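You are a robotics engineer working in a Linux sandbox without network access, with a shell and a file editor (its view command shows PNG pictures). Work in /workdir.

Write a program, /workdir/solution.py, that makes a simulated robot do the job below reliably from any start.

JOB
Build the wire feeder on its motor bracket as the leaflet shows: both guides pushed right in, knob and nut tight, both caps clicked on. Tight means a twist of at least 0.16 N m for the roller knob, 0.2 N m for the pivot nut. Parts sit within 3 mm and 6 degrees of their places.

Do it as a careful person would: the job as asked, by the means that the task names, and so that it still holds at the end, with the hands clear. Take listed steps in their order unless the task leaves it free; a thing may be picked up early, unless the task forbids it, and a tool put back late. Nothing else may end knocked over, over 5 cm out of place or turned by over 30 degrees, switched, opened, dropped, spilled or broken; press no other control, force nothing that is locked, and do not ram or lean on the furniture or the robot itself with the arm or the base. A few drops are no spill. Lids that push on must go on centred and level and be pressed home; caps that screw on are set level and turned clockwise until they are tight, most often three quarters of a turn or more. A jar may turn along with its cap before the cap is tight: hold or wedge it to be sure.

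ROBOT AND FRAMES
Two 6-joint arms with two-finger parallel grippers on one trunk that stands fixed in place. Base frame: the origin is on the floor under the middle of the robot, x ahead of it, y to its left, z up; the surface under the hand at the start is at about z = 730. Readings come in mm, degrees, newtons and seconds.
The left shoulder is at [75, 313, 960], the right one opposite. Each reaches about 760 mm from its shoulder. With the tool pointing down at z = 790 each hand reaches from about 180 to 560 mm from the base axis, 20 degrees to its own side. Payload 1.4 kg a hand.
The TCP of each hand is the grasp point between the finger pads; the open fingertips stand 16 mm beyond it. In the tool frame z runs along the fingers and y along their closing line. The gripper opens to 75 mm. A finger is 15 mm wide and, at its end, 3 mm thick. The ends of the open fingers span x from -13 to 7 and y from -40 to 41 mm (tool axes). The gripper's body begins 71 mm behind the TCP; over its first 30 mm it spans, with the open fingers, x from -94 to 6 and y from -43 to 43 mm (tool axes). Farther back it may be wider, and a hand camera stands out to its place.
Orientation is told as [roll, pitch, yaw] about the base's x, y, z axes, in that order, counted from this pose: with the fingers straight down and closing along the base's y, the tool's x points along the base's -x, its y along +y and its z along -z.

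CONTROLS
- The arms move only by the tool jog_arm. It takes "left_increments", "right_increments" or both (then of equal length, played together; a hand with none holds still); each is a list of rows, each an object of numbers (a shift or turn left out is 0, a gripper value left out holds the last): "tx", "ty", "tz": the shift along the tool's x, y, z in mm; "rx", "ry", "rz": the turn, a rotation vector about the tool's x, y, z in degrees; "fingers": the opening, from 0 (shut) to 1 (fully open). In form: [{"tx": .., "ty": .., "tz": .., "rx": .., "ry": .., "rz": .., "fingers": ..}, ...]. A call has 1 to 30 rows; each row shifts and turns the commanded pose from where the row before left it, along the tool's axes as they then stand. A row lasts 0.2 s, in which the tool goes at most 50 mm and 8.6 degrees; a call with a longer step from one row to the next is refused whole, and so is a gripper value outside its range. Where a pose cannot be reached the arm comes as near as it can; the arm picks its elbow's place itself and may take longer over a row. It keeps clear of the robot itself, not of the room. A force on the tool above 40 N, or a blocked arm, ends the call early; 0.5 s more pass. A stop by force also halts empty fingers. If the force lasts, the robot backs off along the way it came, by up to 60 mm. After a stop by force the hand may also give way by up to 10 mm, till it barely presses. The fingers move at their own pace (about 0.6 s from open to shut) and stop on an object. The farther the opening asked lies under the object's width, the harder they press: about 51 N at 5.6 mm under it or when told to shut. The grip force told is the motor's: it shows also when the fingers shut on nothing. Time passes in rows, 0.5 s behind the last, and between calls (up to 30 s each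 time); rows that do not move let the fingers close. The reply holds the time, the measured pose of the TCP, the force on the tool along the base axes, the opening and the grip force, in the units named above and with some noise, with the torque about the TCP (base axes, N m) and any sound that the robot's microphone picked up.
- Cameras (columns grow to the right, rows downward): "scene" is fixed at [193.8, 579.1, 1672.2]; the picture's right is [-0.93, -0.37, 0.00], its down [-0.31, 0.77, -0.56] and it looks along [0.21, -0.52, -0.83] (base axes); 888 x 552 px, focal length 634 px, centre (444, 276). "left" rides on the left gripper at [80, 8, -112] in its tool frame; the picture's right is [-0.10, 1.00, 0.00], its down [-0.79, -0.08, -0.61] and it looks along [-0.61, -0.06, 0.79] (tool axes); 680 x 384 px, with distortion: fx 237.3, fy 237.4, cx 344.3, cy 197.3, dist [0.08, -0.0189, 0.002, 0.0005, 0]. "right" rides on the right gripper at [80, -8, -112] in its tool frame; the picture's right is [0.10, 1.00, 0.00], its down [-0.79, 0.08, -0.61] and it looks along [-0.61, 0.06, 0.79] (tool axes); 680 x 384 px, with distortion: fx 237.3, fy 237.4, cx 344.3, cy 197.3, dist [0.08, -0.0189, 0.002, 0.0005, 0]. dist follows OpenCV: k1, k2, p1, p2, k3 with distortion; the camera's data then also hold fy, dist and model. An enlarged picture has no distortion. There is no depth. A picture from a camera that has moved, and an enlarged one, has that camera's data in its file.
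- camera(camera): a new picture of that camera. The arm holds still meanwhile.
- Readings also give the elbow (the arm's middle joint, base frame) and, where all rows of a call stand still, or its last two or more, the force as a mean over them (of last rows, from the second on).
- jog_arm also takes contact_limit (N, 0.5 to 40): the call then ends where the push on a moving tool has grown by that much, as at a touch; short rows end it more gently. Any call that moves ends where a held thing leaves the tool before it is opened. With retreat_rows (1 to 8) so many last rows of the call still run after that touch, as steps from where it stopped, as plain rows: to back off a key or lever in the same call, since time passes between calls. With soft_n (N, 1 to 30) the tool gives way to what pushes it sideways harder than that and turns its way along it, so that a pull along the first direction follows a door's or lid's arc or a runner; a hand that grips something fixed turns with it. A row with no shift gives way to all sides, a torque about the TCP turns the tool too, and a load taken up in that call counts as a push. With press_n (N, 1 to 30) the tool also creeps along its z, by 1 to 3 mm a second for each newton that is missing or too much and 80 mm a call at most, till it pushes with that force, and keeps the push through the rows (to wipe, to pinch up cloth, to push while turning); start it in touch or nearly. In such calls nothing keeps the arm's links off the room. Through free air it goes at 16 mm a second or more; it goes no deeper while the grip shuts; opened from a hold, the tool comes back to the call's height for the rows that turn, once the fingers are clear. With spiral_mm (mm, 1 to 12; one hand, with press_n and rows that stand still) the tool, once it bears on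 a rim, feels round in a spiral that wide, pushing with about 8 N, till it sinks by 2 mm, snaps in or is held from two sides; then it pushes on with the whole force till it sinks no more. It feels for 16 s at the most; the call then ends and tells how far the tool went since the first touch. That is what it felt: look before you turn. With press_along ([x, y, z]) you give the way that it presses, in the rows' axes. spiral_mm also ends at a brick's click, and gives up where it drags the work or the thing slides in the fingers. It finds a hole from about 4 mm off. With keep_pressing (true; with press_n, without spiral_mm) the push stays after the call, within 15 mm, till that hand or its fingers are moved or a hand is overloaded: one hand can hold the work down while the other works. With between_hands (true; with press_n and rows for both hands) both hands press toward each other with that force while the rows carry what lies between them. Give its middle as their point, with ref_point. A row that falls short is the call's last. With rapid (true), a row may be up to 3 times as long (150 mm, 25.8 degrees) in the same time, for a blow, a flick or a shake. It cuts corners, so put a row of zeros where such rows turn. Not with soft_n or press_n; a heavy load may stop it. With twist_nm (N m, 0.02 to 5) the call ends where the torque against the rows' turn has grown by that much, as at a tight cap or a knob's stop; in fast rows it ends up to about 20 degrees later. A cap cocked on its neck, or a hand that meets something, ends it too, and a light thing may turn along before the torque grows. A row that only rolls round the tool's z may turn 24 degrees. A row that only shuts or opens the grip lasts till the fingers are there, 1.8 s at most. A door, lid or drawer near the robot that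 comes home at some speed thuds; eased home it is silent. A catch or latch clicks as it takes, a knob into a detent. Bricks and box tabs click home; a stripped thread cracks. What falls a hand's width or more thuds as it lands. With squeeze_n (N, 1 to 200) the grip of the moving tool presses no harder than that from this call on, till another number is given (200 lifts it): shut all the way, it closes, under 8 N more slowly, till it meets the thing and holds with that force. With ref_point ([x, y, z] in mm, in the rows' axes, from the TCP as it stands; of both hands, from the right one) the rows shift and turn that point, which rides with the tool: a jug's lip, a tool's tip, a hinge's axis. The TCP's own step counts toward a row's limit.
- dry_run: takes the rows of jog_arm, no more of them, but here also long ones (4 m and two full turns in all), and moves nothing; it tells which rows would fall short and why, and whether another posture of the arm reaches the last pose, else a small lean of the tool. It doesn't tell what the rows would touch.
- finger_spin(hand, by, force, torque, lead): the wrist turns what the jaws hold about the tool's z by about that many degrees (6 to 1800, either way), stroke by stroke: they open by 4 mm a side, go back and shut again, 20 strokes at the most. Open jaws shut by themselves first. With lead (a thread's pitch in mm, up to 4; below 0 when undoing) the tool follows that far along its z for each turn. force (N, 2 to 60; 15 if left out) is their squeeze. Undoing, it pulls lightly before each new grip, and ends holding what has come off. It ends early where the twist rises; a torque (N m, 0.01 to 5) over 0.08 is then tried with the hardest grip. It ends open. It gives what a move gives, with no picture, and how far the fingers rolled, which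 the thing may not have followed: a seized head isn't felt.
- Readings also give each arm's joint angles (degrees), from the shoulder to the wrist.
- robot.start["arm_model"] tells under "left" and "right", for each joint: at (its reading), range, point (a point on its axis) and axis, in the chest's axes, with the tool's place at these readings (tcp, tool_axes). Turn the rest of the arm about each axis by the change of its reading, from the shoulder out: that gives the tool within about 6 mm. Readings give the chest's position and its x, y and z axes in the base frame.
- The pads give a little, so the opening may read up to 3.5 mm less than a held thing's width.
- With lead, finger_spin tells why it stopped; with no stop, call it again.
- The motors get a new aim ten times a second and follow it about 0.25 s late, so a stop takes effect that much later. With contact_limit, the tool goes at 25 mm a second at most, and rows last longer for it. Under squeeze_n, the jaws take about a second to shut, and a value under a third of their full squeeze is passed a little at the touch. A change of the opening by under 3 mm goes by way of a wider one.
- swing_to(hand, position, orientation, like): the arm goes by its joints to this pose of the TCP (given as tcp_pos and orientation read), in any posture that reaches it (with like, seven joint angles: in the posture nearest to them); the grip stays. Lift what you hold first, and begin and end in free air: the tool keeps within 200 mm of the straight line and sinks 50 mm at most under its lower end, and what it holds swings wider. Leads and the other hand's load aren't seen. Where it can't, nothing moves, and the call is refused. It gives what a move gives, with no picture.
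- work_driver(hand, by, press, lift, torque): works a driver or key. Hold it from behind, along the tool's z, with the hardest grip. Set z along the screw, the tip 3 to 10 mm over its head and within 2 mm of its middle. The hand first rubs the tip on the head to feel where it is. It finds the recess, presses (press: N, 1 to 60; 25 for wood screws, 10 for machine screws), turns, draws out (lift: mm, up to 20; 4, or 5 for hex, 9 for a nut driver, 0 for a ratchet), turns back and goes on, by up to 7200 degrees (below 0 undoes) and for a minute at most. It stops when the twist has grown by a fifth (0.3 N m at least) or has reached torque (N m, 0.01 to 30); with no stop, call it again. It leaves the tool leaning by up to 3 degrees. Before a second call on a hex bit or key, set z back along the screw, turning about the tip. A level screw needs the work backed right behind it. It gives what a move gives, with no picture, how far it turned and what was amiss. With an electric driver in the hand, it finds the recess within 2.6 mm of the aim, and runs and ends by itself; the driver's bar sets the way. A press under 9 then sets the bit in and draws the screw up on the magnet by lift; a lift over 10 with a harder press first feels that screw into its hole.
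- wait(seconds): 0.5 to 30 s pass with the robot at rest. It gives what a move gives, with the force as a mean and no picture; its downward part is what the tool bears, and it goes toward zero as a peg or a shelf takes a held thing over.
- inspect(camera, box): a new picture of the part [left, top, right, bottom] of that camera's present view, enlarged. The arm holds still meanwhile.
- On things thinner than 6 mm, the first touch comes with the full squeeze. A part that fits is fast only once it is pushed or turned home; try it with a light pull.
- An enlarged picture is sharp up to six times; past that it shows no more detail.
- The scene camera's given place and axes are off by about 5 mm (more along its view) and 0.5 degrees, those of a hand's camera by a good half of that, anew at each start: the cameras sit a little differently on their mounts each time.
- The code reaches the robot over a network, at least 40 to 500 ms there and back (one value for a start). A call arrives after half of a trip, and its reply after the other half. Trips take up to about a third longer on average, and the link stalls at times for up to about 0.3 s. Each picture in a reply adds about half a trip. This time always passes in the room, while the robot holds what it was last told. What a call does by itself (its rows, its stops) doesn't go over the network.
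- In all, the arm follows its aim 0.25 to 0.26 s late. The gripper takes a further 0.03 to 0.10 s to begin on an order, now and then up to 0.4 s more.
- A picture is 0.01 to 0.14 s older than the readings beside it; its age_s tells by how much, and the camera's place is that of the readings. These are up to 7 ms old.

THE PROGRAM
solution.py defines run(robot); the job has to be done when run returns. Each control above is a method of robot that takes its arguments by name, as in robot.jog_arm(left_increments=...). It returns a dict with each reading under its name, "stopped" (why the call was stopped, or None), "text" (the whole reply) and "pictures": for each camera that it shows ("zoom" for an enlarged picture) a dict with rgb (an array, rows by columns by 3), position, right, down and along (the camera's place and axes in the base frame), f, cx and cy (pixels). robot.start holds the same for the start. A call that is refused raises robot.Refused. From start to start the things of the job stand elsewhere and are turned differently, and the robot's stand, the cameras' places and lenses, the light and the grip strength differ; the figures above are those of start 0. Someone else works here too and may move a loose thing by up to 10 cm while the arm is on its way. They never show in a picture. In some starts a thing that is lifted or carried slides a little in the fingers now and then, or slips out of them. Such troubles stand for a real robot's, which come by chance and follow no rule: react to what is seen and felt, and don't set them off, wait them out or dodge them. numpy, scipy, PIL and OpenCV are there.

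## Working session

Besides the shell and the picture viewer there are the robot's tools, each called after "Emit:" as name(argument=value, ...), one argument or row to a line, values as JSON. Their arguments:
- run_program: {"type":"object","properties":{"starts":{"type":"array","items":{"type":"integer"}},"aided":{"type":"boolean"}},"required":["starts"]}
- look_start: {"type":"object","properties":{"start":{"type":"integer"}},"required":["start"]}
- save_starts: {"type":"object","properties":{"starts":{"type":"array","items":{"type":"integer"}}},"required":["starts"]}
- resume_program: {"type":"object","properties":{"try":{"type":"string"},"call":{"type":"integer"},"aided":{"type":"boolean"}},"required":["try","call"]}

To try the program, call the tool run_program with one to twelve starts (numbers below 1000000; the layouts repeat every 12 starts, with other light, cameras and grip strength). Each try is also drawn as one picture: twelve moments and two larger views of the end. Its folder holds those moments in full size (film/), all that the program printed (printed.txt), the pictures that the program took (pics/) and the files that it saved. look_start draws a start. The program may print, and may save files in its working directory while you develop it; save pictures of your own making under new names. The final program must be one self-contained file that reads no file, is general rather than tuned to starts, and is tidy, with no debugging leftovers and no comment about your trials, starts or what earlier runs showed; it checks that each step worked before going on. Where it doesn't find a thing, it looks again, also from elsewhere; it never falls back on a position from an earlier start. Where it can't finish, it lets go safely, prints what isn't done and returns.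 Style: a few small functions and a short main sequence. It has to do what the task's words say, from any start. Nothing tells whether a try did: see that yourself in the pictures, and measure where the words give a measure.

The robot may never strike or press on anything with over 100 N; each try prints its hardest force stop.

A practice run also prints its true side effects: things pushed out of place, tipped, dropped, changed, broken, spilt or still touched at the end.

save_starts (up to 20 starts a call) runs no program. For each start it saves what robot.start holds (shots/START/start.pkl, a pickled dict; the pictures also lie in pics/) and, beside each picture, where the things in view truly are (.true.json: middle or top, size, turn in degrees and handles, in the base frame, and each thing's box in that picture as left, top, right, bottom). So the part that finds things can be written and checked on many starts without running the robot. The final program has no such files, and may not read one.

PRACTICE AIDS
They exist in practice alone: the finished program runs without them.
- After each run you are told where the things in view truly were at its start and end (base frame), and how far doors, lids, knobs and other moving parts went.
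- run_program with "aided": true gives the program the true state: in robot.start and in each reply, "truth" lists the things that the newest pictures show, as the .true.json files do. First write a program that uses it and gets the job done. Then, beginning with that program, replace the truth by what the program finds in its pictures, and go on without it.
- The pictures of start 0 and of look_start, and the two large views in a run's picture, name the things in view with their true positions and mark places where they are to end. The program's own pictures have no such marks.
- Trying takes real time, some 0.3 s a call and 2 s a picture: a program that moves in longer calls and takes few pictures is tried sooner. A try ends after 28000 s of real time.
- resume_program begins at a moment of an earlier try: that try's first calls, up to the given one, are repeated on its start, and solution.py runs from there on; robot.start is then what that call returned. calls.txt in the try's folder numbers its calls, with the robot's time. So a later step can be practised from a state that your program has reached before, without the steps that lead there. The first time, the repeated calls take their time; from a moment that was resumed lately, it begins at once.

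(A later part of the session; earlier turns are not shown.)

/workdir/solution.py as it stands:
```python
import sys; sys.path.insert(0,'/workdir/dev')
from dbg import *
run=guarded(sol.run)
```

```bash
cd /workdir/dev && ls && wc -l src/* && cat fake.py
```

```text
__pycache__
a1.py
a2.py
b0.py
b1.pkl
b1.py
build.py
c1.py
c2.py
c3.py
d0.py
d1.py
dbg.py
drag.py
dv.py
e0.py
e1.py
e2.py
e3.py
ed.py
f0.py
f1.py
f2.py
f3.pkl
f3.py
f4.py
f5.py
fake.py
g1.py
g2.py
h0.py
h1.py
h2.py
h3.py
h4.py
h5.py
jg.py
k0.py
k1.py
k2.py
kin.py
ld.py
lg
main1.py
mont.py
old
p0.py
p1.py
p2.pkl
p2.py
p3.pkl
p3.py
plot.py
sol.py
src
tr.py
v
   82 src/00_base.py
  130 src/10_shapes.py
  146 src/20_things.py
  108 src/30_fit.py
   38 src/35_search.py
   91 src/37_colour.py
  215 src/40_arm.py
   36 src/45_ground.py
  168 src/50_bench.py
  139 src/55_look.py
  154 src/60_plan.py
  184 src/70_work.py
   93 src/80_screw.py
   58 src/90_main.py
 1642 total
"""crude offline stand-in for the robot, to catch crashes: python3 fake.py layout [drop chance]"""
import os,sys;os.makedirs('/tmp/fk',exist_ok=True);sys.path.insert(0,'/workdir/dev');os.chdir('/tmp/fk');os.system('rm -rf /tmp/fk/*')
from dbg import *
import runpy
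COL=dict(zip(tr.names[1:],[(30,70,200),(200,150,30),(170,170,175),(50,50,55),(140,140,145),(200,150,30),(200,70,40),(230,230,235),(200,40,40),(230,190,30)]))
class Fake:
    class Refused(Exception): pass
    def __init__(s,n,drop):
        s.start=pickle.load(open(f'/workdir/shots/{n}/start.pkl','rb'));s.b=b=Bench(s);T=tr.truth(n);t=T['feed motor bracket'];s.drop=drop;s.rng=np.random.default_rng(n)
        b.bracket=shift(*t['centre'][:2],730)@turn(Z,t['yaw'])
        for p in b.parts: p.pose=true_pose(p,T[p.name]);p.left=2.;p.on=False
        s.P={h.name:h.pose for h in b.hands};s.M={h.name:h.mount for h in b.hands};s.w=dict(left=75,right=75);s.held={};s.tq=0
    def reply(s,stop=None):
        r=dict(time=0,stopped=stop,text='time')
        for h,P in s.P.items(): r.update({h+'_tcp_pos':P[:3,3].tolist(),h+'_orientation':Rotation.from_matrix((P@DOWN)[:3,:3]).as_euler('xyz',degrees=True).tolist(),h+'_gripper_width':float(s.w[h]),h+'_gripper_force':0,h+'_force':[0,0,0],h+'_torque':[0,0,s.tq]})
        return r
    def fall(s,p,near):
        R=resting_turns(p);up=p.pose[2,:3]
        if near:
            if p.round: p.pose=p.pose@turn(Z,np.degrees(np.arctan2(-up[1],-up[0])));up=p.pose[2,:3]
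            r=min(R,key=lambda r:angle_between(r[2,:3],up));Q=aimed(p.pose,r[2,:3],Z);Q[:3,3]=0
        else: Q=turn(Z,s.rng.uniform(0,360))@R[s.rng.integers(len(R))]
        c=carry(p.pose,p.mark)*[1,1,0]+730*Z
        while norm(c-s.b.bracket[:3,3])<150: c+=unit(c-s.b.bracket[:3,3])*10
        p.pose=laid(p,Q,c)
    def jog_arm(s,**k):
        for h in s.P:
            rows=k.get(h+'_increments',[]);assert len(rows)<=30
            for r in rows:
                st=np.array([r.get(x,0) for x in('tx','ty','tz','rx','ry','rz')],float);m=3 if k.get('rapid') else 1;assert norm(st[:3])<=50*m and norm(st[3:])<=8.6*m,st
                s.P[h]=s.P[h]@from_step(st);s.tq=0
                if h in s.held:
                    p,H=s.held[h];p.pose=s.P[h]@H;A=s.b.bracket@p.seat;o=(inv(A)@p.pose)[:3,3]
                    if p.torque and norm(o)<9:
                        p.left=max(0,p.left-st[5]/360);s.tq=.5*(p.left==0 and st[5]>.3);d=shift(0,0,max(0,p.left-o[2]) if abs(st[5])<3 else p.left-o[2]);s.P[h]=d@s.P[h];p.pose=d@p.pose
                        for hh in HANDS:
                            if hh.name==h: hh.ordered=joints_for(hh.told_root,d@tool_pose(hh.told_root,hh.ordered))
                    elif norm(st[:3])>15 and s.rng.random()<s.drop:
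                        del s.held[h];s.w[h]=0;s.fall(p,False);log('FAKE DROP',p.pose[:3,3],p.pose[:3,2]);return s.reply('the held thing left the tool')
                if 'fingers' in r:
                    w=r['fingers']*75
                    if h in s.held and w>s.w[h]:
                        p,H=s.held.pop(h)
                        if p.pose[2,3]<775: s.fall(p,True)
                        else: A=s.b.bracket@p.seat;p.pose=A@shift(0,0,p.left*bool(p.torque))
                    for p in s.b.parts:
                        if h not in s.held and w<p.width-2<s.w[h] and norm(carry(inv(s.P[h])@p.pose,np.mean(p.grip,0))-11*Z)<9: s.held[h]=p,inv(s.P[h])@p.pose
                    s.w[h]=s.held[h][0].width-1.7 if h in s.held else w
        return s.reply()
    def wait(s,**k): return s.reply()
    def inspect(s,camera,box):
        L=s.start['pictures'][camera];K=np.array([[L['f'],0,L['cx']],[0,L['fy'],L['cy']],[0,0,1]]);u=cv2.undistortPoints(np.reshape(box,(2,1,2)).astype(float),K,np.array(L['dist']))[:,0]
        f=680/(u[1,0]-u[0,0]);c=np.array([340,192])-f*u.mean(0);im=np.full((384,680,3),(180,160,122),np.uint8);d=dict(rgb=im,f=f,cx=c[0],cy=c[1])
        pic=Picture(d,s.P[camera]@s.M[camera],Shape());F=fingers_shape(s.w[camera])
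        T=[(s.b.bare_bracket,s.b.bracket,(60,60,66))]+[(p.shape,p.pose,COL[p.name]) for p in sorted(s.b.parts,key=lambda p:p.pose[2,3])]+[(F,s.P[camera],(40,40,40))]
        allc=joined(a.plain().at(P) for a,P,_ in T).at(inv(pic.camera))
        for a,P,col in T: im[pic.silhouette(a.at(P),0)]=col
        for a,P,col in T[:-1]:
            if pic.shows(pic.project(carry(inv(pic.camera)@P,a.corners()))).any():
                _,px,n=visible_edges(a,inv(pic.camera)@P,pic,allc)
                for p,t in zip(px,n[:,::-1]*[1,-1]*f/250): cv2.line(im,tuple(((p-t)*16).astype(int)),tuple(((p+t)*16).astype(int)),[x*.6 if sum(col)>250 else x*2 for x in col],1,cv2.LINE_AA,4)
        return dict(pictures=dict(zoom=d))
HANDS=[];r=Fake(int(sys.argv[1]),float(sys.argv[2]) if len(sys.argv)>2 else 0)
i=sol.Hand.__init__;sol.Hand.__init__=lambda s,*a:(i(s,*a),HANDS.append(s))[0]
dr=sol.Hand.drive
def drive(s,*a,**k): s.friction=np.zeros(6);dr(s,*a,**k)
sol.Hand.drive=drive
runpy.run_path('/workdir/solution.py')['run'](r)
```

```bash
cd /workdir/dev && cat src/00_* src/10_* src/20_*
```

```text
"""Builds the wire feeder on its motor bracket, in the leaflet's order.

The joint readings are only good to some millimetres and degrees, so all fine work is done relative to the
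hand cameras: simple shape models of the bracket and of the parts are fitted to the edges in their pictures.
Poses are 4 x 4 matrices; units are mm, degrees, newtons and seconds.
"""
import functools
import itertools
from dataclasses import dataclass, field

import cv2
import numpy as np
from numpy.lib.stride_tricks import sliding_window_view
from numpy.linalg import inv, norm
from scipy import ndimage
from scipy.optimize import least_squares
from scipy.spatial import ConvexHull
from scipy.spatial.transform import Rotation

X, Y, Z = np.eye(3)
HERE = np.eye(4)
TABLE = 730.0


class Trouble(Exception):
    """A step did not work out; the message says how."""


# ---------------------------------------------------------------------------------------------- poses

def shift(*offset):
    pose = np.eye(4)
    pose[:3, 3] = np.ravel(offset)
    return pose


def turn(axis, angle=1.0):
    pose = np.eye(4)
    pose[:3, :3] = cv2.Rodrigues(np.radians(angle) * np.asarray(axis, float))[0]
    return pose


def from_step(step):
    return shift(step[:3]) @ turn(step[3:])


def to_step(pose):
    return np.r_[pose[:3, 3], Rotation.from_matrix(pose[:3, :3]).as_rotvec(degrees=True)]


def carry(pose, points):
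    return np.asarray(points) @ pose[:3, :3].T + pose[:3, 3]


def placed(poses, points):
    """The points as each of many poses carries them."""
    return points @ np.swapaxes(poses[..., :3, :3], -1, -2) + poses[..., None, :3, 3]


def unit(vector):
    return vector / np.maximum(norm(vector, axis=-1, keepdims=True), 1e-12)


def angle_between(a, b):
    return np.degrees(np.arctan2(norm(np.cross(a, b)), np.dot(a, b)))


def about(point, rotation):
    return shift(point) @ rotation @ shift(-point)


def aimed(pose, axis, direction):
    """The pose, turned on the spot by the least that makes its own `axis` point along `direction`."""
    now = pose[:3, :3] @ axis
    swing = turn(unit(np.cross(now, direction)), angle_between(now, direction))
    return about(pose[:3, 3], swing) @ pose


def spun(pose, across):
    """The pose, turned about its z so that its y comes nearest to the given direction."""
    x, y, _ = across @ pose[:3, :3]
    return pose @ turn(Z, np.degrees(np.arctan2(-x, y)))
# ---------------------------------------------------------------------------------------------- shapes

class Shape:
    """Convex solids, and the edges by which a camera knows them.

    An edge sample is a point, its tangent, two normals of which one must face the eye, and one that must not.
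    A cone is kept as its frame and end circles, since its outline depends on the view.
    """

    def __init__(self, solids=(), edges=np.zeros((0, 5, 3)), cones=()):
        self.solids, self.edges, self.cones = list(solids), edges, list(cones)

    def __add__(self, other):
        return Shape(self.solids + other.solids, np.vstack([self.edges, other.edges]), self.cones + other.cones)

    def at(self, pose):
        edges = self.edges @ pose[:3, :3].T
        edges[:, 0] += pose[:3, 3]
        back = inv(pose)
        solids = [(carry(pose, corners), planes @ back) for corners, planes in self.solids]
        return Shape(solids, edges, [(pose @ frame, *ends) for frame, *ends in self.cones])

    def plain(self):
        """The same solids without their edges."""
        return Shape(self.solids)

    def corners(self):
        return np.vstack([solid[0] for solid in self.solids])

    def hides(self, points, eye):
        """Which of the points cannot be seen from the eye."""
        hidden = np.zeros(len(points), bool)
        for _, planes in self.solids:
            start = planes[:, :3] @ points.T + planes[:, 3:] + 0.1
            end = (planes[:, :3] @ eye + planes[:, 3] + 0.1)[:, None]
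            crossing = start / (start - end + 1e-9)
            enters = np.where(start > 0, np.where(end > 0, 2, crossing), 0).max(0)
            hidden |= enters < np.where(end > 0, crossing, 1).min(0)
        return hidden

    def distance(self, points, limit):
        """About how far each point is from the shape, up to the limit; below zero inside it."""
        flat = points.reshape(-1, 3)
        nearest = np.full(len(flat), limit, float)
        for corners, planes in self.solids:
            near = np.arange(len(flat))
            for axis in (2, 1, 0):
                along = flat[near, axis]
                near = near[(along > corners[:, axis].min() - limit) & (along < corners[:, axis].max() + limit)]
            nearest[near] = np.minimum(nearest[near], (flat[near] @ planes[:, :3].T + planes[:, 3]).max(1))
        return nearest.reshape(points.shape[:-1])

    def outline(self, eye):
        """Points and tangents of the edges and rounded outlines that face the eye."""
        facing = np.einsum('nij,nj->in', self.edges[:, 2:], unit(eye - self.edges[:, 0]))
        samples = [self.edges[(facing[:2].max(0) > 0.1) & (facing[2] <= 0.1), :2]]
        for frame, z0, r0, z1, r1 in self.cones:
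            x, y, z = (eye - frame[:3, 3]) @ frame[:3, :3]
            graze = (r0 + (r1 - r0) * (z - z0) / (z1 - z0)) / np.hypot(x, y)
            for side in (-1, 1) if abs(graze) < 0.8 else ():
                angle = np.arctan2(y, x) + side * np.arccos(graze)
                out = np.array([np.cos(angle), np.sin(angle), 0])
                samples.append(line(*carry(frame, [r0 * out + z0 * Z, r1 * out + z1 * Z])).edges[:, :2])
        samples = np.vstack(samples)
        return samples[:, 0], samples[:, 1]


def edge(points, tangents, face, other_face, away=0):
    return Shape(edges=np.stack(np.broadcast_arrays(points, tangents, face, other_face, away), 1))


def line(start, end, face=Z, other_face=Z, away=0):
    span = np.subtract(end, start)
    count = int(min(norm(span) * 1.25, 3.1 * norm(span) ** 0.5))
    return edge(start + np.outer(np.arange(1, count + 1) / (count + 1), span), unit(span), face, other_face, away)


def spokes(count):
    angles = np.arange(count) * 2 * np.pi / count
    return np.c_[np.cos(angles), np.sin(angles), np.zeros(count)]


def ring(z, radius, face=Z, rim=False):
    """A circle round the z axis: a mark on a flat face or, as a rim, that face's outer edge."""
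    out = spokes(int(17.1 * radius ** 0.5))
    return edge(radius * out + z * Z, np.cross(Z, out), face, out if rim else face)


def solid(corners):
    corners = np.array(corners, float)
    return Shape([(corners, np.unique(ConvexHull(corners).equations.round(5), axis=0))])


def box(xs, ys, zs):
    corners = np.array(list(itertools.product(xs, ys, zs)), float)
    shape = solid(corners)
    for a, b in itertools.combinations(corners, 2):
        if np.count_nonzero(a - b) == 1:
            shape += line(a, b, *np.diag(np.sign(a - corners.mean(0)))[a == b])
    return shape


def bevelled_box(xs, ys, zs, bevel, dark=False):
    """A box with cut edges; of a dark one only the outline shows."""
    corners = np.array(list(itertools.product(xs, ys, zs)), float)
    outward = np.sign(corners - corners.mean(0))
    inner = corners - bevel * outward
    shape = solid(np.vstack([inner + bevel * outward * axis for axis in (X, Y, Z)]))
    for a, b in itertools.combinations(range(8), 2):
        faces = np.diag(outward[a])[outward[a] == outward[b]]
        for face in faces if len(faces) == 2 else ():
            cut = unit(faces.sum(0))
            for normals in ((face, face, cut), (cut, cut, face)) if dark else [(face, cut)]:
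                shape += line(inner[a] + bevel * face, inner[b] + bevel * face, *normals)
    return shape


def cone(z0, r0, z1, r1, rims=(True, True)):
    shape = solid(np.vstack([r0 * spokes(16) + z0 * Z, r1 * spokes(16) + z1 * Z]))
    for z, radius, face in itertools.compress(((z0, r0, -Z), (z1, r1, Z)), rims):
        shape += ring(z, radius, face, rim=True)
    return shape + Shape(cones=[(HERE, z0, r0, z1, r1)])


def cylinder(z0, z1, radius, rims=(True, True)):
    return cone(z0, radius, z1, radius, rims)


def joined(shapes):
    return sum(shapes, Shape())
# ---------------------------------------------------------------------------------------------- the things

SHAFT, PIVOT, LEVER_POST = shift(0, -36, 0), shift(-45, 16, 0), shift(47, -46, 0)
WOOD, GREEN, GREY, YELLOW, RED, BLUE, HIDDEN = range(7)
BEARING_PIN = shift(45, -23, 0)
NO_RIM, LOWER_RIM, UPPER_RIM = (False, False), (True, False), (False, True)


def bracket_shape():
    """The motor bracket; its origin lies on the table under its middle, and x runs from IN to OUT."""
    base = bevelled_box((-85, 85), (-80, 80), (0, 3.5), 0.5, dark=True)
    base += joined(ring(4, 3.33).at(shift(x, y, 0)) for x in (-74, 74) for y in (-68, 68))
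    stand = box((-28, 28), (-64, -8), (4, 58)) + box((-55, 57), (59, 63), (4, 58))
    plate = bevelled_box((-59.93, 59.93), (-64.93, 64.93), (58, 65.8), 1.63, dark=True)
    plate += joined(ring(66, 3.87).at(shift(x, y, 0)) for x, y in ((-24, -54), (24, -54), (-20, 52), (20, 52)))
    stops = box((-15, 20), (25, 29), (65, 74)) + box((37, 57), (46, 54), (65, 80))
    block = box((43.9, 60.1), (-9.06, 9.06), (63, 85))
    block += (ring(43.9, 4.35, -Z) + ring(60.1, 4.35)).at(shift(0, 0, 78) @ turn(Y, 90))
    blocks = joined(block.at(shift(0, -20, 0) @ turn(Z, angle)) for angle in (0, 180))
    shaft = cylinder(66, 71, 7.95, UPPER_RIM) + cylinder(72, 81.6, 4.9, UPPER_RIM) + cylinder(82, 93.5, 3).plain()
    pivot = cylinder(66, 79, 3.9, NO_RIM) + cylinder(79, 89.5, 3).plain()
    post = cylinder(66, 85.1, 6.95) + cone(85.1, 6.95, 86.1, 6.1, UPPER_RIM)
    post += cylinder(86, 100.85, 2.9, UPPER_RIM) + cone(100.85, 2.9, 102.1, 1.9, UPPER_RIM)
    posts = shaft.at(SHAFT) + pivot.at(PIVOT) + post.at(LEVER_POST)
    return base + stand.plain() + plate + stops.plain() + blocks + posts


def guide_shape():
    head = cylinder(0.3, 15.2, 7) + cone(15.2, 7, 16, 6.3, NO_RIM) + ring(16, 2.7)
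    return head + cylinder(-29, 0.3, 4, NO_RIM) + cone(-38, 1.7, -29, 4, LOWER_RIM)


def roller_shape():
    body = cylinder(0.75, 11.25, 15) + cone(11.25, 15, 12, 14.4, UPPER_RIM) + ring(12, 5.96)
    groove = ring(4.6, 15, rim=True) + ring(6.5, 15, rim=True)
    return body + groove + cone(0, 14.4, 0.75, 15, NO_RIM)


def knob_shape():
    top = cylinder(14, 16.1, 12.7) + cone(16.1, 12.7, 17, 12, UPPER_RIM)
    return ring(0, 3.9, -Z) + cylinder(0, 5.5, 8, LOWER_RIM) + cylinder(5.5, 13.3, 13.5) + top


def arm_shape():
    hub = cylinder(0, 14, 9) + ring(14, 4.7) + ring(0, 4.7, -Z)
    bar = bevelled_box((5, 102), (-7, 7), (0, 13.9), 1.5) + bevelled_box((34, 56), (-31.6, -5), (0, 7), 1.5)
    pin = cylinder(7, 23.7, 4, UPPER_RIM) + cone(23.7, 4, 25, 2.77, UPPER_RIM)
    fork = bevelled_box((82, 102), (-7.1, 7.1), (13.9, 21), 1)
    fork += joined(bevelled_box(prong, (-7.1, 7.1), (21, 29.1), 1) for prong in ((82, 88.4), (96, 102)))
    return hub + bar + pin.at(BEARING_PIN) + fork


def nut_shape():
    top = cone(14.2, 12.5, 15, 11.9, UPPER_RIM) + ring(15, 3.94)
    return ring(0, 3.9, -Z) + cylinder(0, 5, 7, LOWER_RIM) + cylinder(5, 14.2, 12.5) + top


def bearing_shape():
    rings = ((9, 11.05), (8.4, 10.45), (8.4, 6.5), (9, 6), (9, 4.9), (8.4, 4.38))
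    face = ring(9, 12.38, rim=True) + joined(ring(z, radius) for z, radius in rings)
    return cone(0, 12.4, 0.53, 13, NO_RIM) + cylinder(0.53, 8.37, 13) + face


def cap_shape():
    groove = ring(8.23, 7.19, rim=True) + ring(9.63, 7.19, rim=True)
    return ring(0, 4, -Z) + cylinder(0, 11, 7.19) + groove + cone(11, 7.19, 12, 6.43, UPPER_RIM)


def lever_shape():
    """The tension lever; its origin lies under its eye, and its rod runs along x."""
    eye = cylinder(0, 7.03, 8, UPPER_RIM) + cone(7.03, 8, 8, 7.23, UPPER_RIM) + ring(8, 4.05) + ring(0, 4.05, -Z)
    rod = cylinder(6, 71.8, 2.67, NO_RIM) + cylinder(71.8, 73, 7) + cylinder(73, 81.2, 5.8).plain()
    knob = cone(81.2, 9.1, 82.05, 9.97, LOWER_RIM) + cylinder(82.05, 110.7, 9.97)
    return eye + (rod + knob).at(shift(0, 0, 4) @ turn(Y, 90))


@dataclass(eq=False)
class Part:
    """A part, which goes onto its seat along its own -z."""
    name: str
    shape: Shape
    colour: int
    seat: np.ndarray            # its place on the bracket
    travel: float               # from the first touch to the seat
    width: float                # between the fingers
    grip: tuple                 # the ends of the line along which the pads may hold it
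    clicks: bool = False        # it snaps on
    round: bool = True          # its turn about z does not matter
    height: float = 0.0         # given if it fits either way up
    torque: float = 0.0         # given if it screws on
    rides: str = ''             # the part that carries its seat
    clamps: str = ''            # the part that can no longer swing once it is tight
    pose: np.ndarray = None     # where it was last seen or let go
    sure: float = 0.0           # how sure it is that it lies there
    fast: bool = False          # it has been felt to be tight, or has clicked
    tried: list = field(default_factory=list)   # hands and tool poses with which it has been gripped, and a weight

    def __post_init__(self):
        middles = [corners.mean(0) for corners, _ in self.shape.solids]
        volumes = [ConvexHull(corners).volume for corners, _ in self.shape.solids]
        self.home = self.seat
        self.corners = self.shape.corners()
        self.size = np.ptp(self.corners, axis=0).max()
        self.middle = np.average(middles, 0, volumes)
        self.mark = middles[np.argmax(volumes)] if self.colour == RED else self.middle


def leaflet():
    """The parts in the order in which they go on."""
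    arm = PIVOT @ shift(0, 0, 66) @ turn(Z, 0.5)
    return [
        Part('inlet guide', guide_shape(), BLUE, shift(-60, -20, 78) @ turn(Y, -90), 38, 14, (6 * Z, 16 * Z)),
        Part('outlet guide', guide_shape(), YELLOW, shift(60, -20, 78) @ turn(Y, 90), 38, 14, (6 * Z, 16 * Z)),
        Part('drive roller', roller_shape(), GREY, SHAFT @ shift(0, 0, 72), 22, 30, (Z, 11 * Z), height=12),
        Part('roller knob', knob_shape(), GREY, SHAFT @ shift(0, 0, 84), 10, 27, (5 * Z, 14 * Z), torque=0.16),
        Part('pressure arm', arm_shape(), GREY, arm, 24, 18, (Z, 13 * Z), round=False),
        Part('pivot nut', nut_shape(), YELLOW, PIVOT @ shift(0, 0, 80), 10, 25, (5 * Z, 14 * Z), torque=0.2,
             clamps='pressure arm'),
        Part('pressure bearing', bearing_shape(), RED, arm @ BEARING_PIN @ shift(0, 0, 7), 18, 26,
             (0.5 * Z, 8.5 * Z), height=9, rides='pressure arm'),
        Part('bearing cap', cap_shape(), GREY, arm @ BEARING_PIN @ shift(0, 0, 17), 8, 14, (Z, 11 * Z),
             clicks=True, rides='pressure arm'),
        Part('tension lever', lever_shape(), RED, LEVER_POST @ shift(0, 0, 86) @ turn(Z, 90), 16, 16,
             (0.5 * Z, 7.5 * Z), round=False, height=8),
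        Part('lever cap', cap_shape(), YELLOW, LEVER_POST @ shift(0, 0, 95), 7, 14, (Z, 11 * Z), clicks=True),
    ]


def finger_sections(opening):
    """Corners of a finger's cross-sections in the tool's frame, from its tip to its root."""
    sections = ((16, -5.5, 6.2, 3), (-13, -33, 5.8, 8.5), (-52, -95, 5.8, 26), (-71, -95, 5.8, 26))
    return np.array([[(x, opening / 2 + y, z) for x in (back, front) for y in (0, thick)]
                     for z, back, front, thick in sections])


def fingers_shape(opening):
    sections = finger_sections(opening)
    return joined(solid(np.vstack(sections[k:k + 2]) * [1, side, 1]) for k in (0, 1) for side in (-1, 1))


def finger_edges(opening):
    """The edges of the fingers that their own camera sees."""
    edges = np.array([[(5, 0, 16), (-5, 0, 16)], [(-6.84, -0.35, 14), (-33.2, 0.91, -14)],
                      [(5.59, 3.27, 14), (5.61, 7.69, -10.9)], [(5.61, 7.69, -10.9), (5.47, 20, -40)],
                      [(6.15, 0, 15.5), (6.15, 2.5, 15.5)]]) + opening / 2 * Y
    return joined(line(*(ends * [1, side, 1]), X, X) for ends in edges for side in (-1, 1))
```

```bash
cd /workdir/dev && cat src/30_* src/35_* src/37_* src/45_*
```

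```text
# ---------------------------------------------------------------------------------------------- edge fitting

class Picture:
    """An enlarged, and so undistorted, picture with the camera's pose and the fingers that cover part of it."""

    def __init__(self, data, camera, cover):
        self.camera, self.cover = camera, cover
        self.rgb = data['rgb'].astype(np.float32)
        self.focal = data['f']
        self.centre = np.array([data['cx'], data['cy']]) - 0.5
        self.size = np.array(self.rgb.shape[1::-1])

    def project(self, points):
        return points[..., :2] / np.maximum(points[..., 2:], 1.0) * self.focal + self.centre

    def on_level(self, pixel, height):
        """The point at this height that the pixel shows."""
        ray = self.camera[:3, :3] @ [*(pixel - self.centre), self.focal]
        return self.camera[:3, 3] + ray * (height - self.camera[2, 3]) / min(ray[2], -1)

    def scale_on_table(self):
        """Pixels per mm where the middle of the picture meets the table."""
        return max(0.5, self.focal / carry(inv(self.camera), self.on_level(self.size / 2, TABLE))[2])

    def silhouette(self, shape, margin):
        """The pixels that show the shape or come within `margin` mm of it."""
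        mask = np.zeros(self.rgb.shape[:2], np.uint8)
        for corners, _ in shape.solids:
            seen = carry(inv(self.camera), corners)
            if seen[:, 2].min() > 5:
                outline = cv2.convexHull(self.project(seen).round().astype(np.int32))
                cv2.fillConvexPoly(mask, outline, 1)
                cv2.polylines(mask, [outline], True, 1, 1 + int(2 * margin * self.focal / seen[:, 2].max()))
        return mask > 0

    def shows(self, pixels, margin=2):
        return np.all((pixels > margin) & (pixels < self.size - 1 - margin), -1)

    def steps_across(self, pixels, normals, reach):
        """Offsets and strengths (0 to 1) of the colour steps on short lines through the pixels."""
        pace = max(1.0, reach / 10)
        offsets = np.arange(-np.ceil(reach / pace) - 2, np.ceil(reach / pace) + 3) * pace
        smooth = cv2.GaussianBlur(self.rgb, (0, 0), 0.8 * pace)
        lines = pixels[:, None] + offsets[:, None] * normals[:, None]
        beside = 1.5 * pace * normals[:, None, ::-1] * [1, -1]
        colours = sum(cv2.remap(smooth, (lines + k * beside).astype(np.float32), None, cv2.INTER_LINEAR,
                                borderMode=cv2.BORDER_REPLICATE) for k in (-1, 0, 1)) / 3
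        slope = norm(colours[:, 2:] - colours[:, :-2], axis=2)
        before, here, after = slope[:, :-2], slope[:, 1:-1], slope[:, 2:]
        strength = np.where((here > before) & (here >= after), np.maximum(here - 5, 0), 0)
        finer = np.clip(0.5 * (after - before) / np.maximum(2 * here - before - after, 1e-6), -1, 1)
        return offsets[2:-2] + finer * pace, strength / (strength + 20)


def visible_edges(shape, pose, picture, cover, most=1500):
    """The shape's edge samples that the picture shows, with their pixels and normals; in the camera's frame."""
    eye = inv(pose)[:3, 3]
    points, tangents = shape.outline(eye)
    kept = np.flatnonzero(picture.shows(picture.project(carry(pose, points))))
    kept = kept[::1 + len(kept) // most]
    kept = kept[~shape.hides(points[kept], eye) & ~cover.hides(carry(pose, points[kept]), np.zeros(3))]
    pixels = picture.project(carry(pose, points[kept]))
    along = unit(picture.project(carry(pose, points[kept] + 0.1 * tangents[kept])) - pixels)
    return points[kept], pixels, along[:, ::-1] * [1, -1]


class EdgeSearch:
    """The colour steps that a picture has near each of some edge samples."""

    def __init__(self, picture, samples, pose, reach):
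        self.picture = picture
        self.points, self.pixels, self.normals = samples
        self.scale = picture.focal / carry(pose, self.points)[:, 2:]
        usual = np.median(self.scale)
        offsets, self.strengths = picture.steps_across(self.pixels, self.normals * self.scale / usual, max(3, reach * usual))
        self.offsets = offsets * self.scale / usual

    def match(self, pose, spread):
        """For each sample: how far its likeliest edge lies (mm), its weight, and how a small step moves it."""
        seen = carry(pose, self.points)
        gaps = self.offsets - np.sum((self.picture.project(seen) - self.pixels) * self.normals, 1, keepdims=True)
        likely = self.strengths * np.exp(-0.5 * (gaps / np.maximum(spread * self.scale, 0.6)) ** 2)
        best = np.arange(len(gaps)), likely.argmax(1)
        push = np.c_[self.normals, -np.sum(self.normals * seen[:, :2], 1) / seen[:, 2]]
        push = (push * self.picture.focal / seen[:, 2:] / self.scale) @ pose[:3, :3]
        return (gaps / self.scale)[best], likely[best], np.c_[push, np.radians(np.cross(self.points, push))]


def fit_edges(shape, guess, picture, reach, doubt, cover):
    """Moves a shape onto the picture's edges; returns its pose in the camera's frame and how well it fits (0 to 1).

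    `reach` is how far off the edges may lie, `doubt` how far off the guess may be along and about the shape's
    own axes, and `cover` what else stands before the camera.
    """
    pose, quality = guess, 0.0
    hold = np.diag(1 / np.square(doubt, dtype=float))
    for span in np.geomspace(reach, 0.6, 2 + int(np.log2(reach / 0.6))):
        samples = visible_edges(shape, pose, picture, cover)
        if len(samples[0]) < 10:
            return guess, 0.0
        search = EdgeSearch(picture, samples, pose, span)
        for spread in span * np.array([0.6, 0.45, 0.35, 0.25]):
            gaps, weights, moves = search.match(pose, spread)
            weighted = moves.T * weights / (4 * spread) ** 2
            strayed = to_step(inv(guess) @ pose)
            pose = pose @ from_step(np.linalg.solve(weighted @ moves + hold, weighted @ gaps - hold @ strayed))
            quality = np.minimum(2 * weights, 1).mean()
    return pose, quality
def edge_maps(picture, shrink, border):
    """How strongly each place of the shrunk picture looks like an edge, for eight directions."""
    small = cv2.resize(picture.rgb, None, fx=shrink, fy=shrink, interpolation=cv2.INTER_AREA)
    slope = (cv2.Sobel(small, -1, 1, 0) + 1j * cv2.Sobel(small, -1, 0, 1)) / 4
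    doubled = np.sum(slope ** 2, 2)
    strength = np.maximum(np.sqrt(np.abs(doubled)) - 5, 0)
    maps = []
    for angle in np.arange(8) * np.pi / 4:
        fitting = strength / (strength + 20) * np.maximum(np.cos(np.angle(doubled) - angle), 0) ** 2
        maps.append(np.pad(cv2.GaussianBlur(cv2.dilate(fitting, np.ones((3, 3))) + fitting, (0, 0), 0.7), border))
    return np.array(maps, np.float32) / 2


def slide_onto_edges(shape, guesses, picture, slack, grain, cover):
    """Slides each guess across the view, by up to `slack`, to where it matches best; the best comes first."""
    shrink = min(1.0, guesses[0][2, 3] / picture.focal / grain)
    span = int(slack / grain) + 1
    windows = sliding_window_view(edge_maps(picture, shrink, span + 1), (2 * span + 1,) * 2, (1, 2))
    scored = []
    for guess in guesses:
        points, pixels, normals = visible_edges(shape, guess, picture, cover, most=240)
        if len(points) >= 10:
            ways = np.round(np.arctan2(normals[:, 1], normals[:, 0]) * 8 / np.pi).astype(int) % 8
            columns, rows = (pixels * shrink).astype(int).T + 1
            _, score, _, best = cv2.minMaxLoc(windows[ways, rows, columns].sum(0) / (len(points) + 5))
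            across = (np.array(best) - span) / shrink * carry(guess, points)[:, 2].mean() / picture.focal
            scored.append((score, shift(*across, 0) @ guess))
    return [guess for _, guess in sorted(scored, key=lambda entry: -entry[0])]


def best_fit(shape, guesses, picture, slack, doubt, cover=Shape(), grain=0.6, tries=3):
    """The pose near one of the guesses at which the shape fits the picture best, and how well it does."""
    to_camera = inv(picture.camera)
    cover = (cover + picture.cover).at(to_camera)
    starts = slide_onto_edges(shape, to_camera @ guesses, picture, slack, grain, cover)[:tries]
    fits = [fit_edges(shape, start, picture, reach * grain, doubt, cover) for start in starts for reach in (2, 5)]
    pose, quality = max(fits, key=lambda fit: fit[1], default=(HERE, 0.0))
    return picture.camera @ pose, quality
# ---------------------------------------------------------------------------------------------- knowing the parts

def colour_map(picture, cover):
    """The colour of each pixel, or HIDDEN behind the cover. The camera's cast is taken from the wood and the boards."""
    logs = np.log(cv2.GaussianBlur(picture.rgb, (0, 0), 1.0) + 6)
    tints = logs[..., ::2] - logs[..., 1:2]
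    casts = np.vstack([tints[::4, ::4].reshape(-1, 2) - usual for usual in ((0.11, -0.26), (-0.35, -0.155))])
    casts = casts[np.abs(casts).max(1) < 0.13]
    red, blue = np.moveaxis(tints - (np.median(casts, 0) if len(casts) > 1000 else 0), 2, 0)
    rules = {HIDDEN: picture.silhouette(cover + picture.cover, 3), BLUE: (blue > 0.28) & (blue - red > 0.68),
             RED: red > 0.4 + 0.3 * np.maximum(-0.55 - blue, 0), YELLOW: blue < -0.5,
             GREEN: red + 0.5 * blue < -0.24, GREY: blue - 0.4 * red > -0.12}
    return np.select(list(rules.values()), list(rules), WOOD).astype(np.uint8)


def blobs(picture, colours, crowding):
    """Colour, place and area (mm2) of the patches that may be parts; `crowding` limits that colour round them."""
    scale = picture.scale_on_table()
    for colour in (BLUE, RED, YELLOW, GREY):
        mask = (colours == colour).astype(np.float32)
        if colour == GREY:
            mask = (cv2.GaussianBlur(mask, (0, 0), 3 * scale) > 0.6) & (cv2.blur(mask, (int(70 * scale),) * 2) < crowding)
        mask = cv2.morphologyEx(mask.astype(np.uint8), cv2.MORPH_CLOSE, np.ones((int(8 * scale),) * 2))
        _, _, stats, middles = cv2.connectedComponentsWithStats(mask)
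        for count, middle in zip(stats[1:, cv2.CC_STAT_AREA], middles[1:]):
            place = picture.on_level(middle, TABLE + 14)
            area = count * (carry(inv(picture.camera), place)[2] / picture.focal) ** 2
            if 25 < area < 4000 and 140 < place[0] < 740 and abs(place[1]) < 600:
                yield colour, place, area


def resting_turns(part):
    """The ways in which the part can lie on a flat table, but for its turn about the vertical."""
    hull = ConvexHull(part.corners)
    heights = -(hull.equations[:, :3] @ part.middle + hull.equations[:, 3])
    downs = []
    for height, down in sorted(zip(heights, hull.equations[:, :3]), key=lambda face: face[1][2]):
        steady = np.max(hull.equations @ [*(part.middle + height * down), 1]) < 1e-3 and height < 17
        down = np.array([np.hypot(*down[:2]), 0, down[2]]) if part.round else down
        if steady and not (part.height and down[2] > 0.1) and all(angle_between(down, other) > 20 for other in downs):
            downs.append(down)
    return [aimed(HERE, down + 1e-6 * X, -Z) for down in downs]


def laid(part, rotation, place):
    """The part's pose with this rotation, its mark over `place` and its lowest point level with that."""
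    mark, lowest = carry(rotation, part.mark), carry(rotation, part.corners)[:, 2].min()
    return shift(place - [mark[0], mark[1], lowest]) @ rotation


def guesses_at(part, eye, place, floor):
    """The poses in which the part may lie or lean on the floor, if the eye sees its mark in line with the place."""
    leaning = [turn(Y, tilt) for tilt in (22, 45, 158)[:2 if part.height else 3]] if part.size < 40 else []
    for rest in resting_turns(part) + leaning:
        count = 1 + int((12 + 0.35 * part.size) * (np.hypot(*rest[:2, 2]) if part.round else 1))
        for heading in np.arange(count) * 360 / count:
            pose = laid(part, turn(Z, heading) @ rest, floor * Z)
            mark = carry(pose, part.mark)
            yield shift(eye + (place - eye) * (mark[2] - eye[2]) / (place[2] - eye[2]) - mark) @ pose


def likeness(part, pose, picture, colours):
    """How much more of the part's colour there is inside its outline than just outside (0 to 1)."""
    inside, wider = (picture.silhouette(part.shape.at(pose), margin) & (colours != HIDDEN) for margin in (0, 4))
    own = np.isin(colours, (part.colour, GREY if part.colour == RED else part.colour))
    contrast = own[inside].sum() / (inside.sum() + 50) - own[wider & ~inside].sum() / (wider.sum() - inside.sum() + 1)
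    return np.clip(contrast / 0.6, 0, 1)


def settle(part, pose, picture, slack, cover):
    """Fits a loose part from the pose and from a few that lean and turn a little otherwise."""
    leans = [HERE] + [turn(axis, angle) for axis in spokes(6) for angle in (7, 14)]
    guesses = [about(carry(pose, part.middle), turn(Z, heading) @ lean) @ pose
               for heading in ((0, -4, 4) if part.size > 40 else [0]) for lean in leans]
    doubt = (6, 6, 6, 8, 8, 0.001 if part.round else 8)
    return best_fit(part.shape, guesses, picture, slack, doubt, cover, 0.4 + part.size / 200, 4)


def recognise(part, picture, colours, cover, place, hints=(), floor=TABLE + 5):
    """The pose in which the part fits best at a blob or near a hint, and how sure that is (0 to 1)."""
    guesses = list(guesses_at(part, picture.camera[:3, 3], place, floor))
    doubt = (6, 6, 6, 8, 8, 0.001 if part.round else 8)
    fits = [best_fit(part.shape, guesses, picture, 12 + part.size / 6, doubt, cover, 0.5 + part.size / 100, 5)]
    if fits[0][1] > 0.15:
        fits.append(settle(part, fits[0][0], picture, 5, cover))
    fits += [settle(part, hint, picture, 12, cover) for hint in hints]
    rated = []
    for pose, quality in fits:
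        afloat = max(0, abs(carry(pose, part.corners)[:, 2].min() - floor) - 10)
        rated.append((pose, quality * likeness(part, pose, picture, colours) * np.exp(-(afloat / 12) ** 2)))
    return max(rated, key=lambda fit: fit[1])
# ---------------------------------------------------------------------------------------------- the table top

class Ground:
    """A map of how high the table, the boards and their cradles stand; NaN where none of them has been seen."""
    CELL, CORNER = 2.0, np.array([100, -700])

    def __init__(self):
        self.levels = np.full((350, 700), np.nan)
        self.places = np.dstack([np.moveaxis(np.indices(self.levels.shape), 0, 2) * self.CELL + self.CORNER,
                                 np.full(self.levels.shape, TABLE + 10)])
        self.filled = self.unseen = self.room = self.boards = self.tops = np.zeros(self.levels.shape)

    def learn(self, picture, colours):
        grey = np.log(picture.rgb[..., 1] + 6)
        size = picture.scale_on_table()
        bumps = np.abs(cv2.GaussianBlur(grey, (0, 0), 0.5 * size) - cv2.GaussianBlur(grey, (0, 0), 1.2 * size)) > 0.035
        wood = ndimage.minimum_filter(colours == WOOD, 3 + int(2 * size))
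        inner = ndimage.minimum_filter(colours == GREEN, int(7 * size)) & ~ndimage.maximum_filter(wood, int(20 * size))
        cradles = ndimage.maximum_filter(bumps & inner, int(4 * size))
        levels = np.select([cradles, colours == GREEN, wood], [23, 10, 0], np.nan)
        seen = carry(inv(picture.camera), self.places)
        pixels = picture.project(seen)
        shown = picture.shows(pixels) & (norm(seen, axis=2) < 520)
        found = levels[tuple(pixels[shown].round().astype(int).T[::-1])]
        self.levels[shown] = np.where(np.isnan(found), self.levels[shown], found)
        self.unseen, nearest = ndimage.distance_transform_edt(np.isnan(self.levels), self.CELL, return_indices=True)
        self.filled = self.levels[tuple(nearest)]
        self.room = sum(ndimage.distance_transform_edt((self.filled == level) & (self.unseen < 5), self.CELL)
                        for level in (0, 10))
        self.boards = ndimage.minimum_filter(np.minimum(self.filled, 10), 5)
        self.tops = self.filled + np.clip(2 * self.unseen - 40, 0, 200) * (self.places[..., 0] > 590)

    def under(self, points, layer):
        """What a layer of the map holds under these points."""
        cells = np.clip((points[..., :2] - self.CORNER) / self.CELL + 0.5, 0, np.subtract(layer.shape, 1)).astype(int)
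        return layer[cells[..., 0], cells[..., 1]]
```

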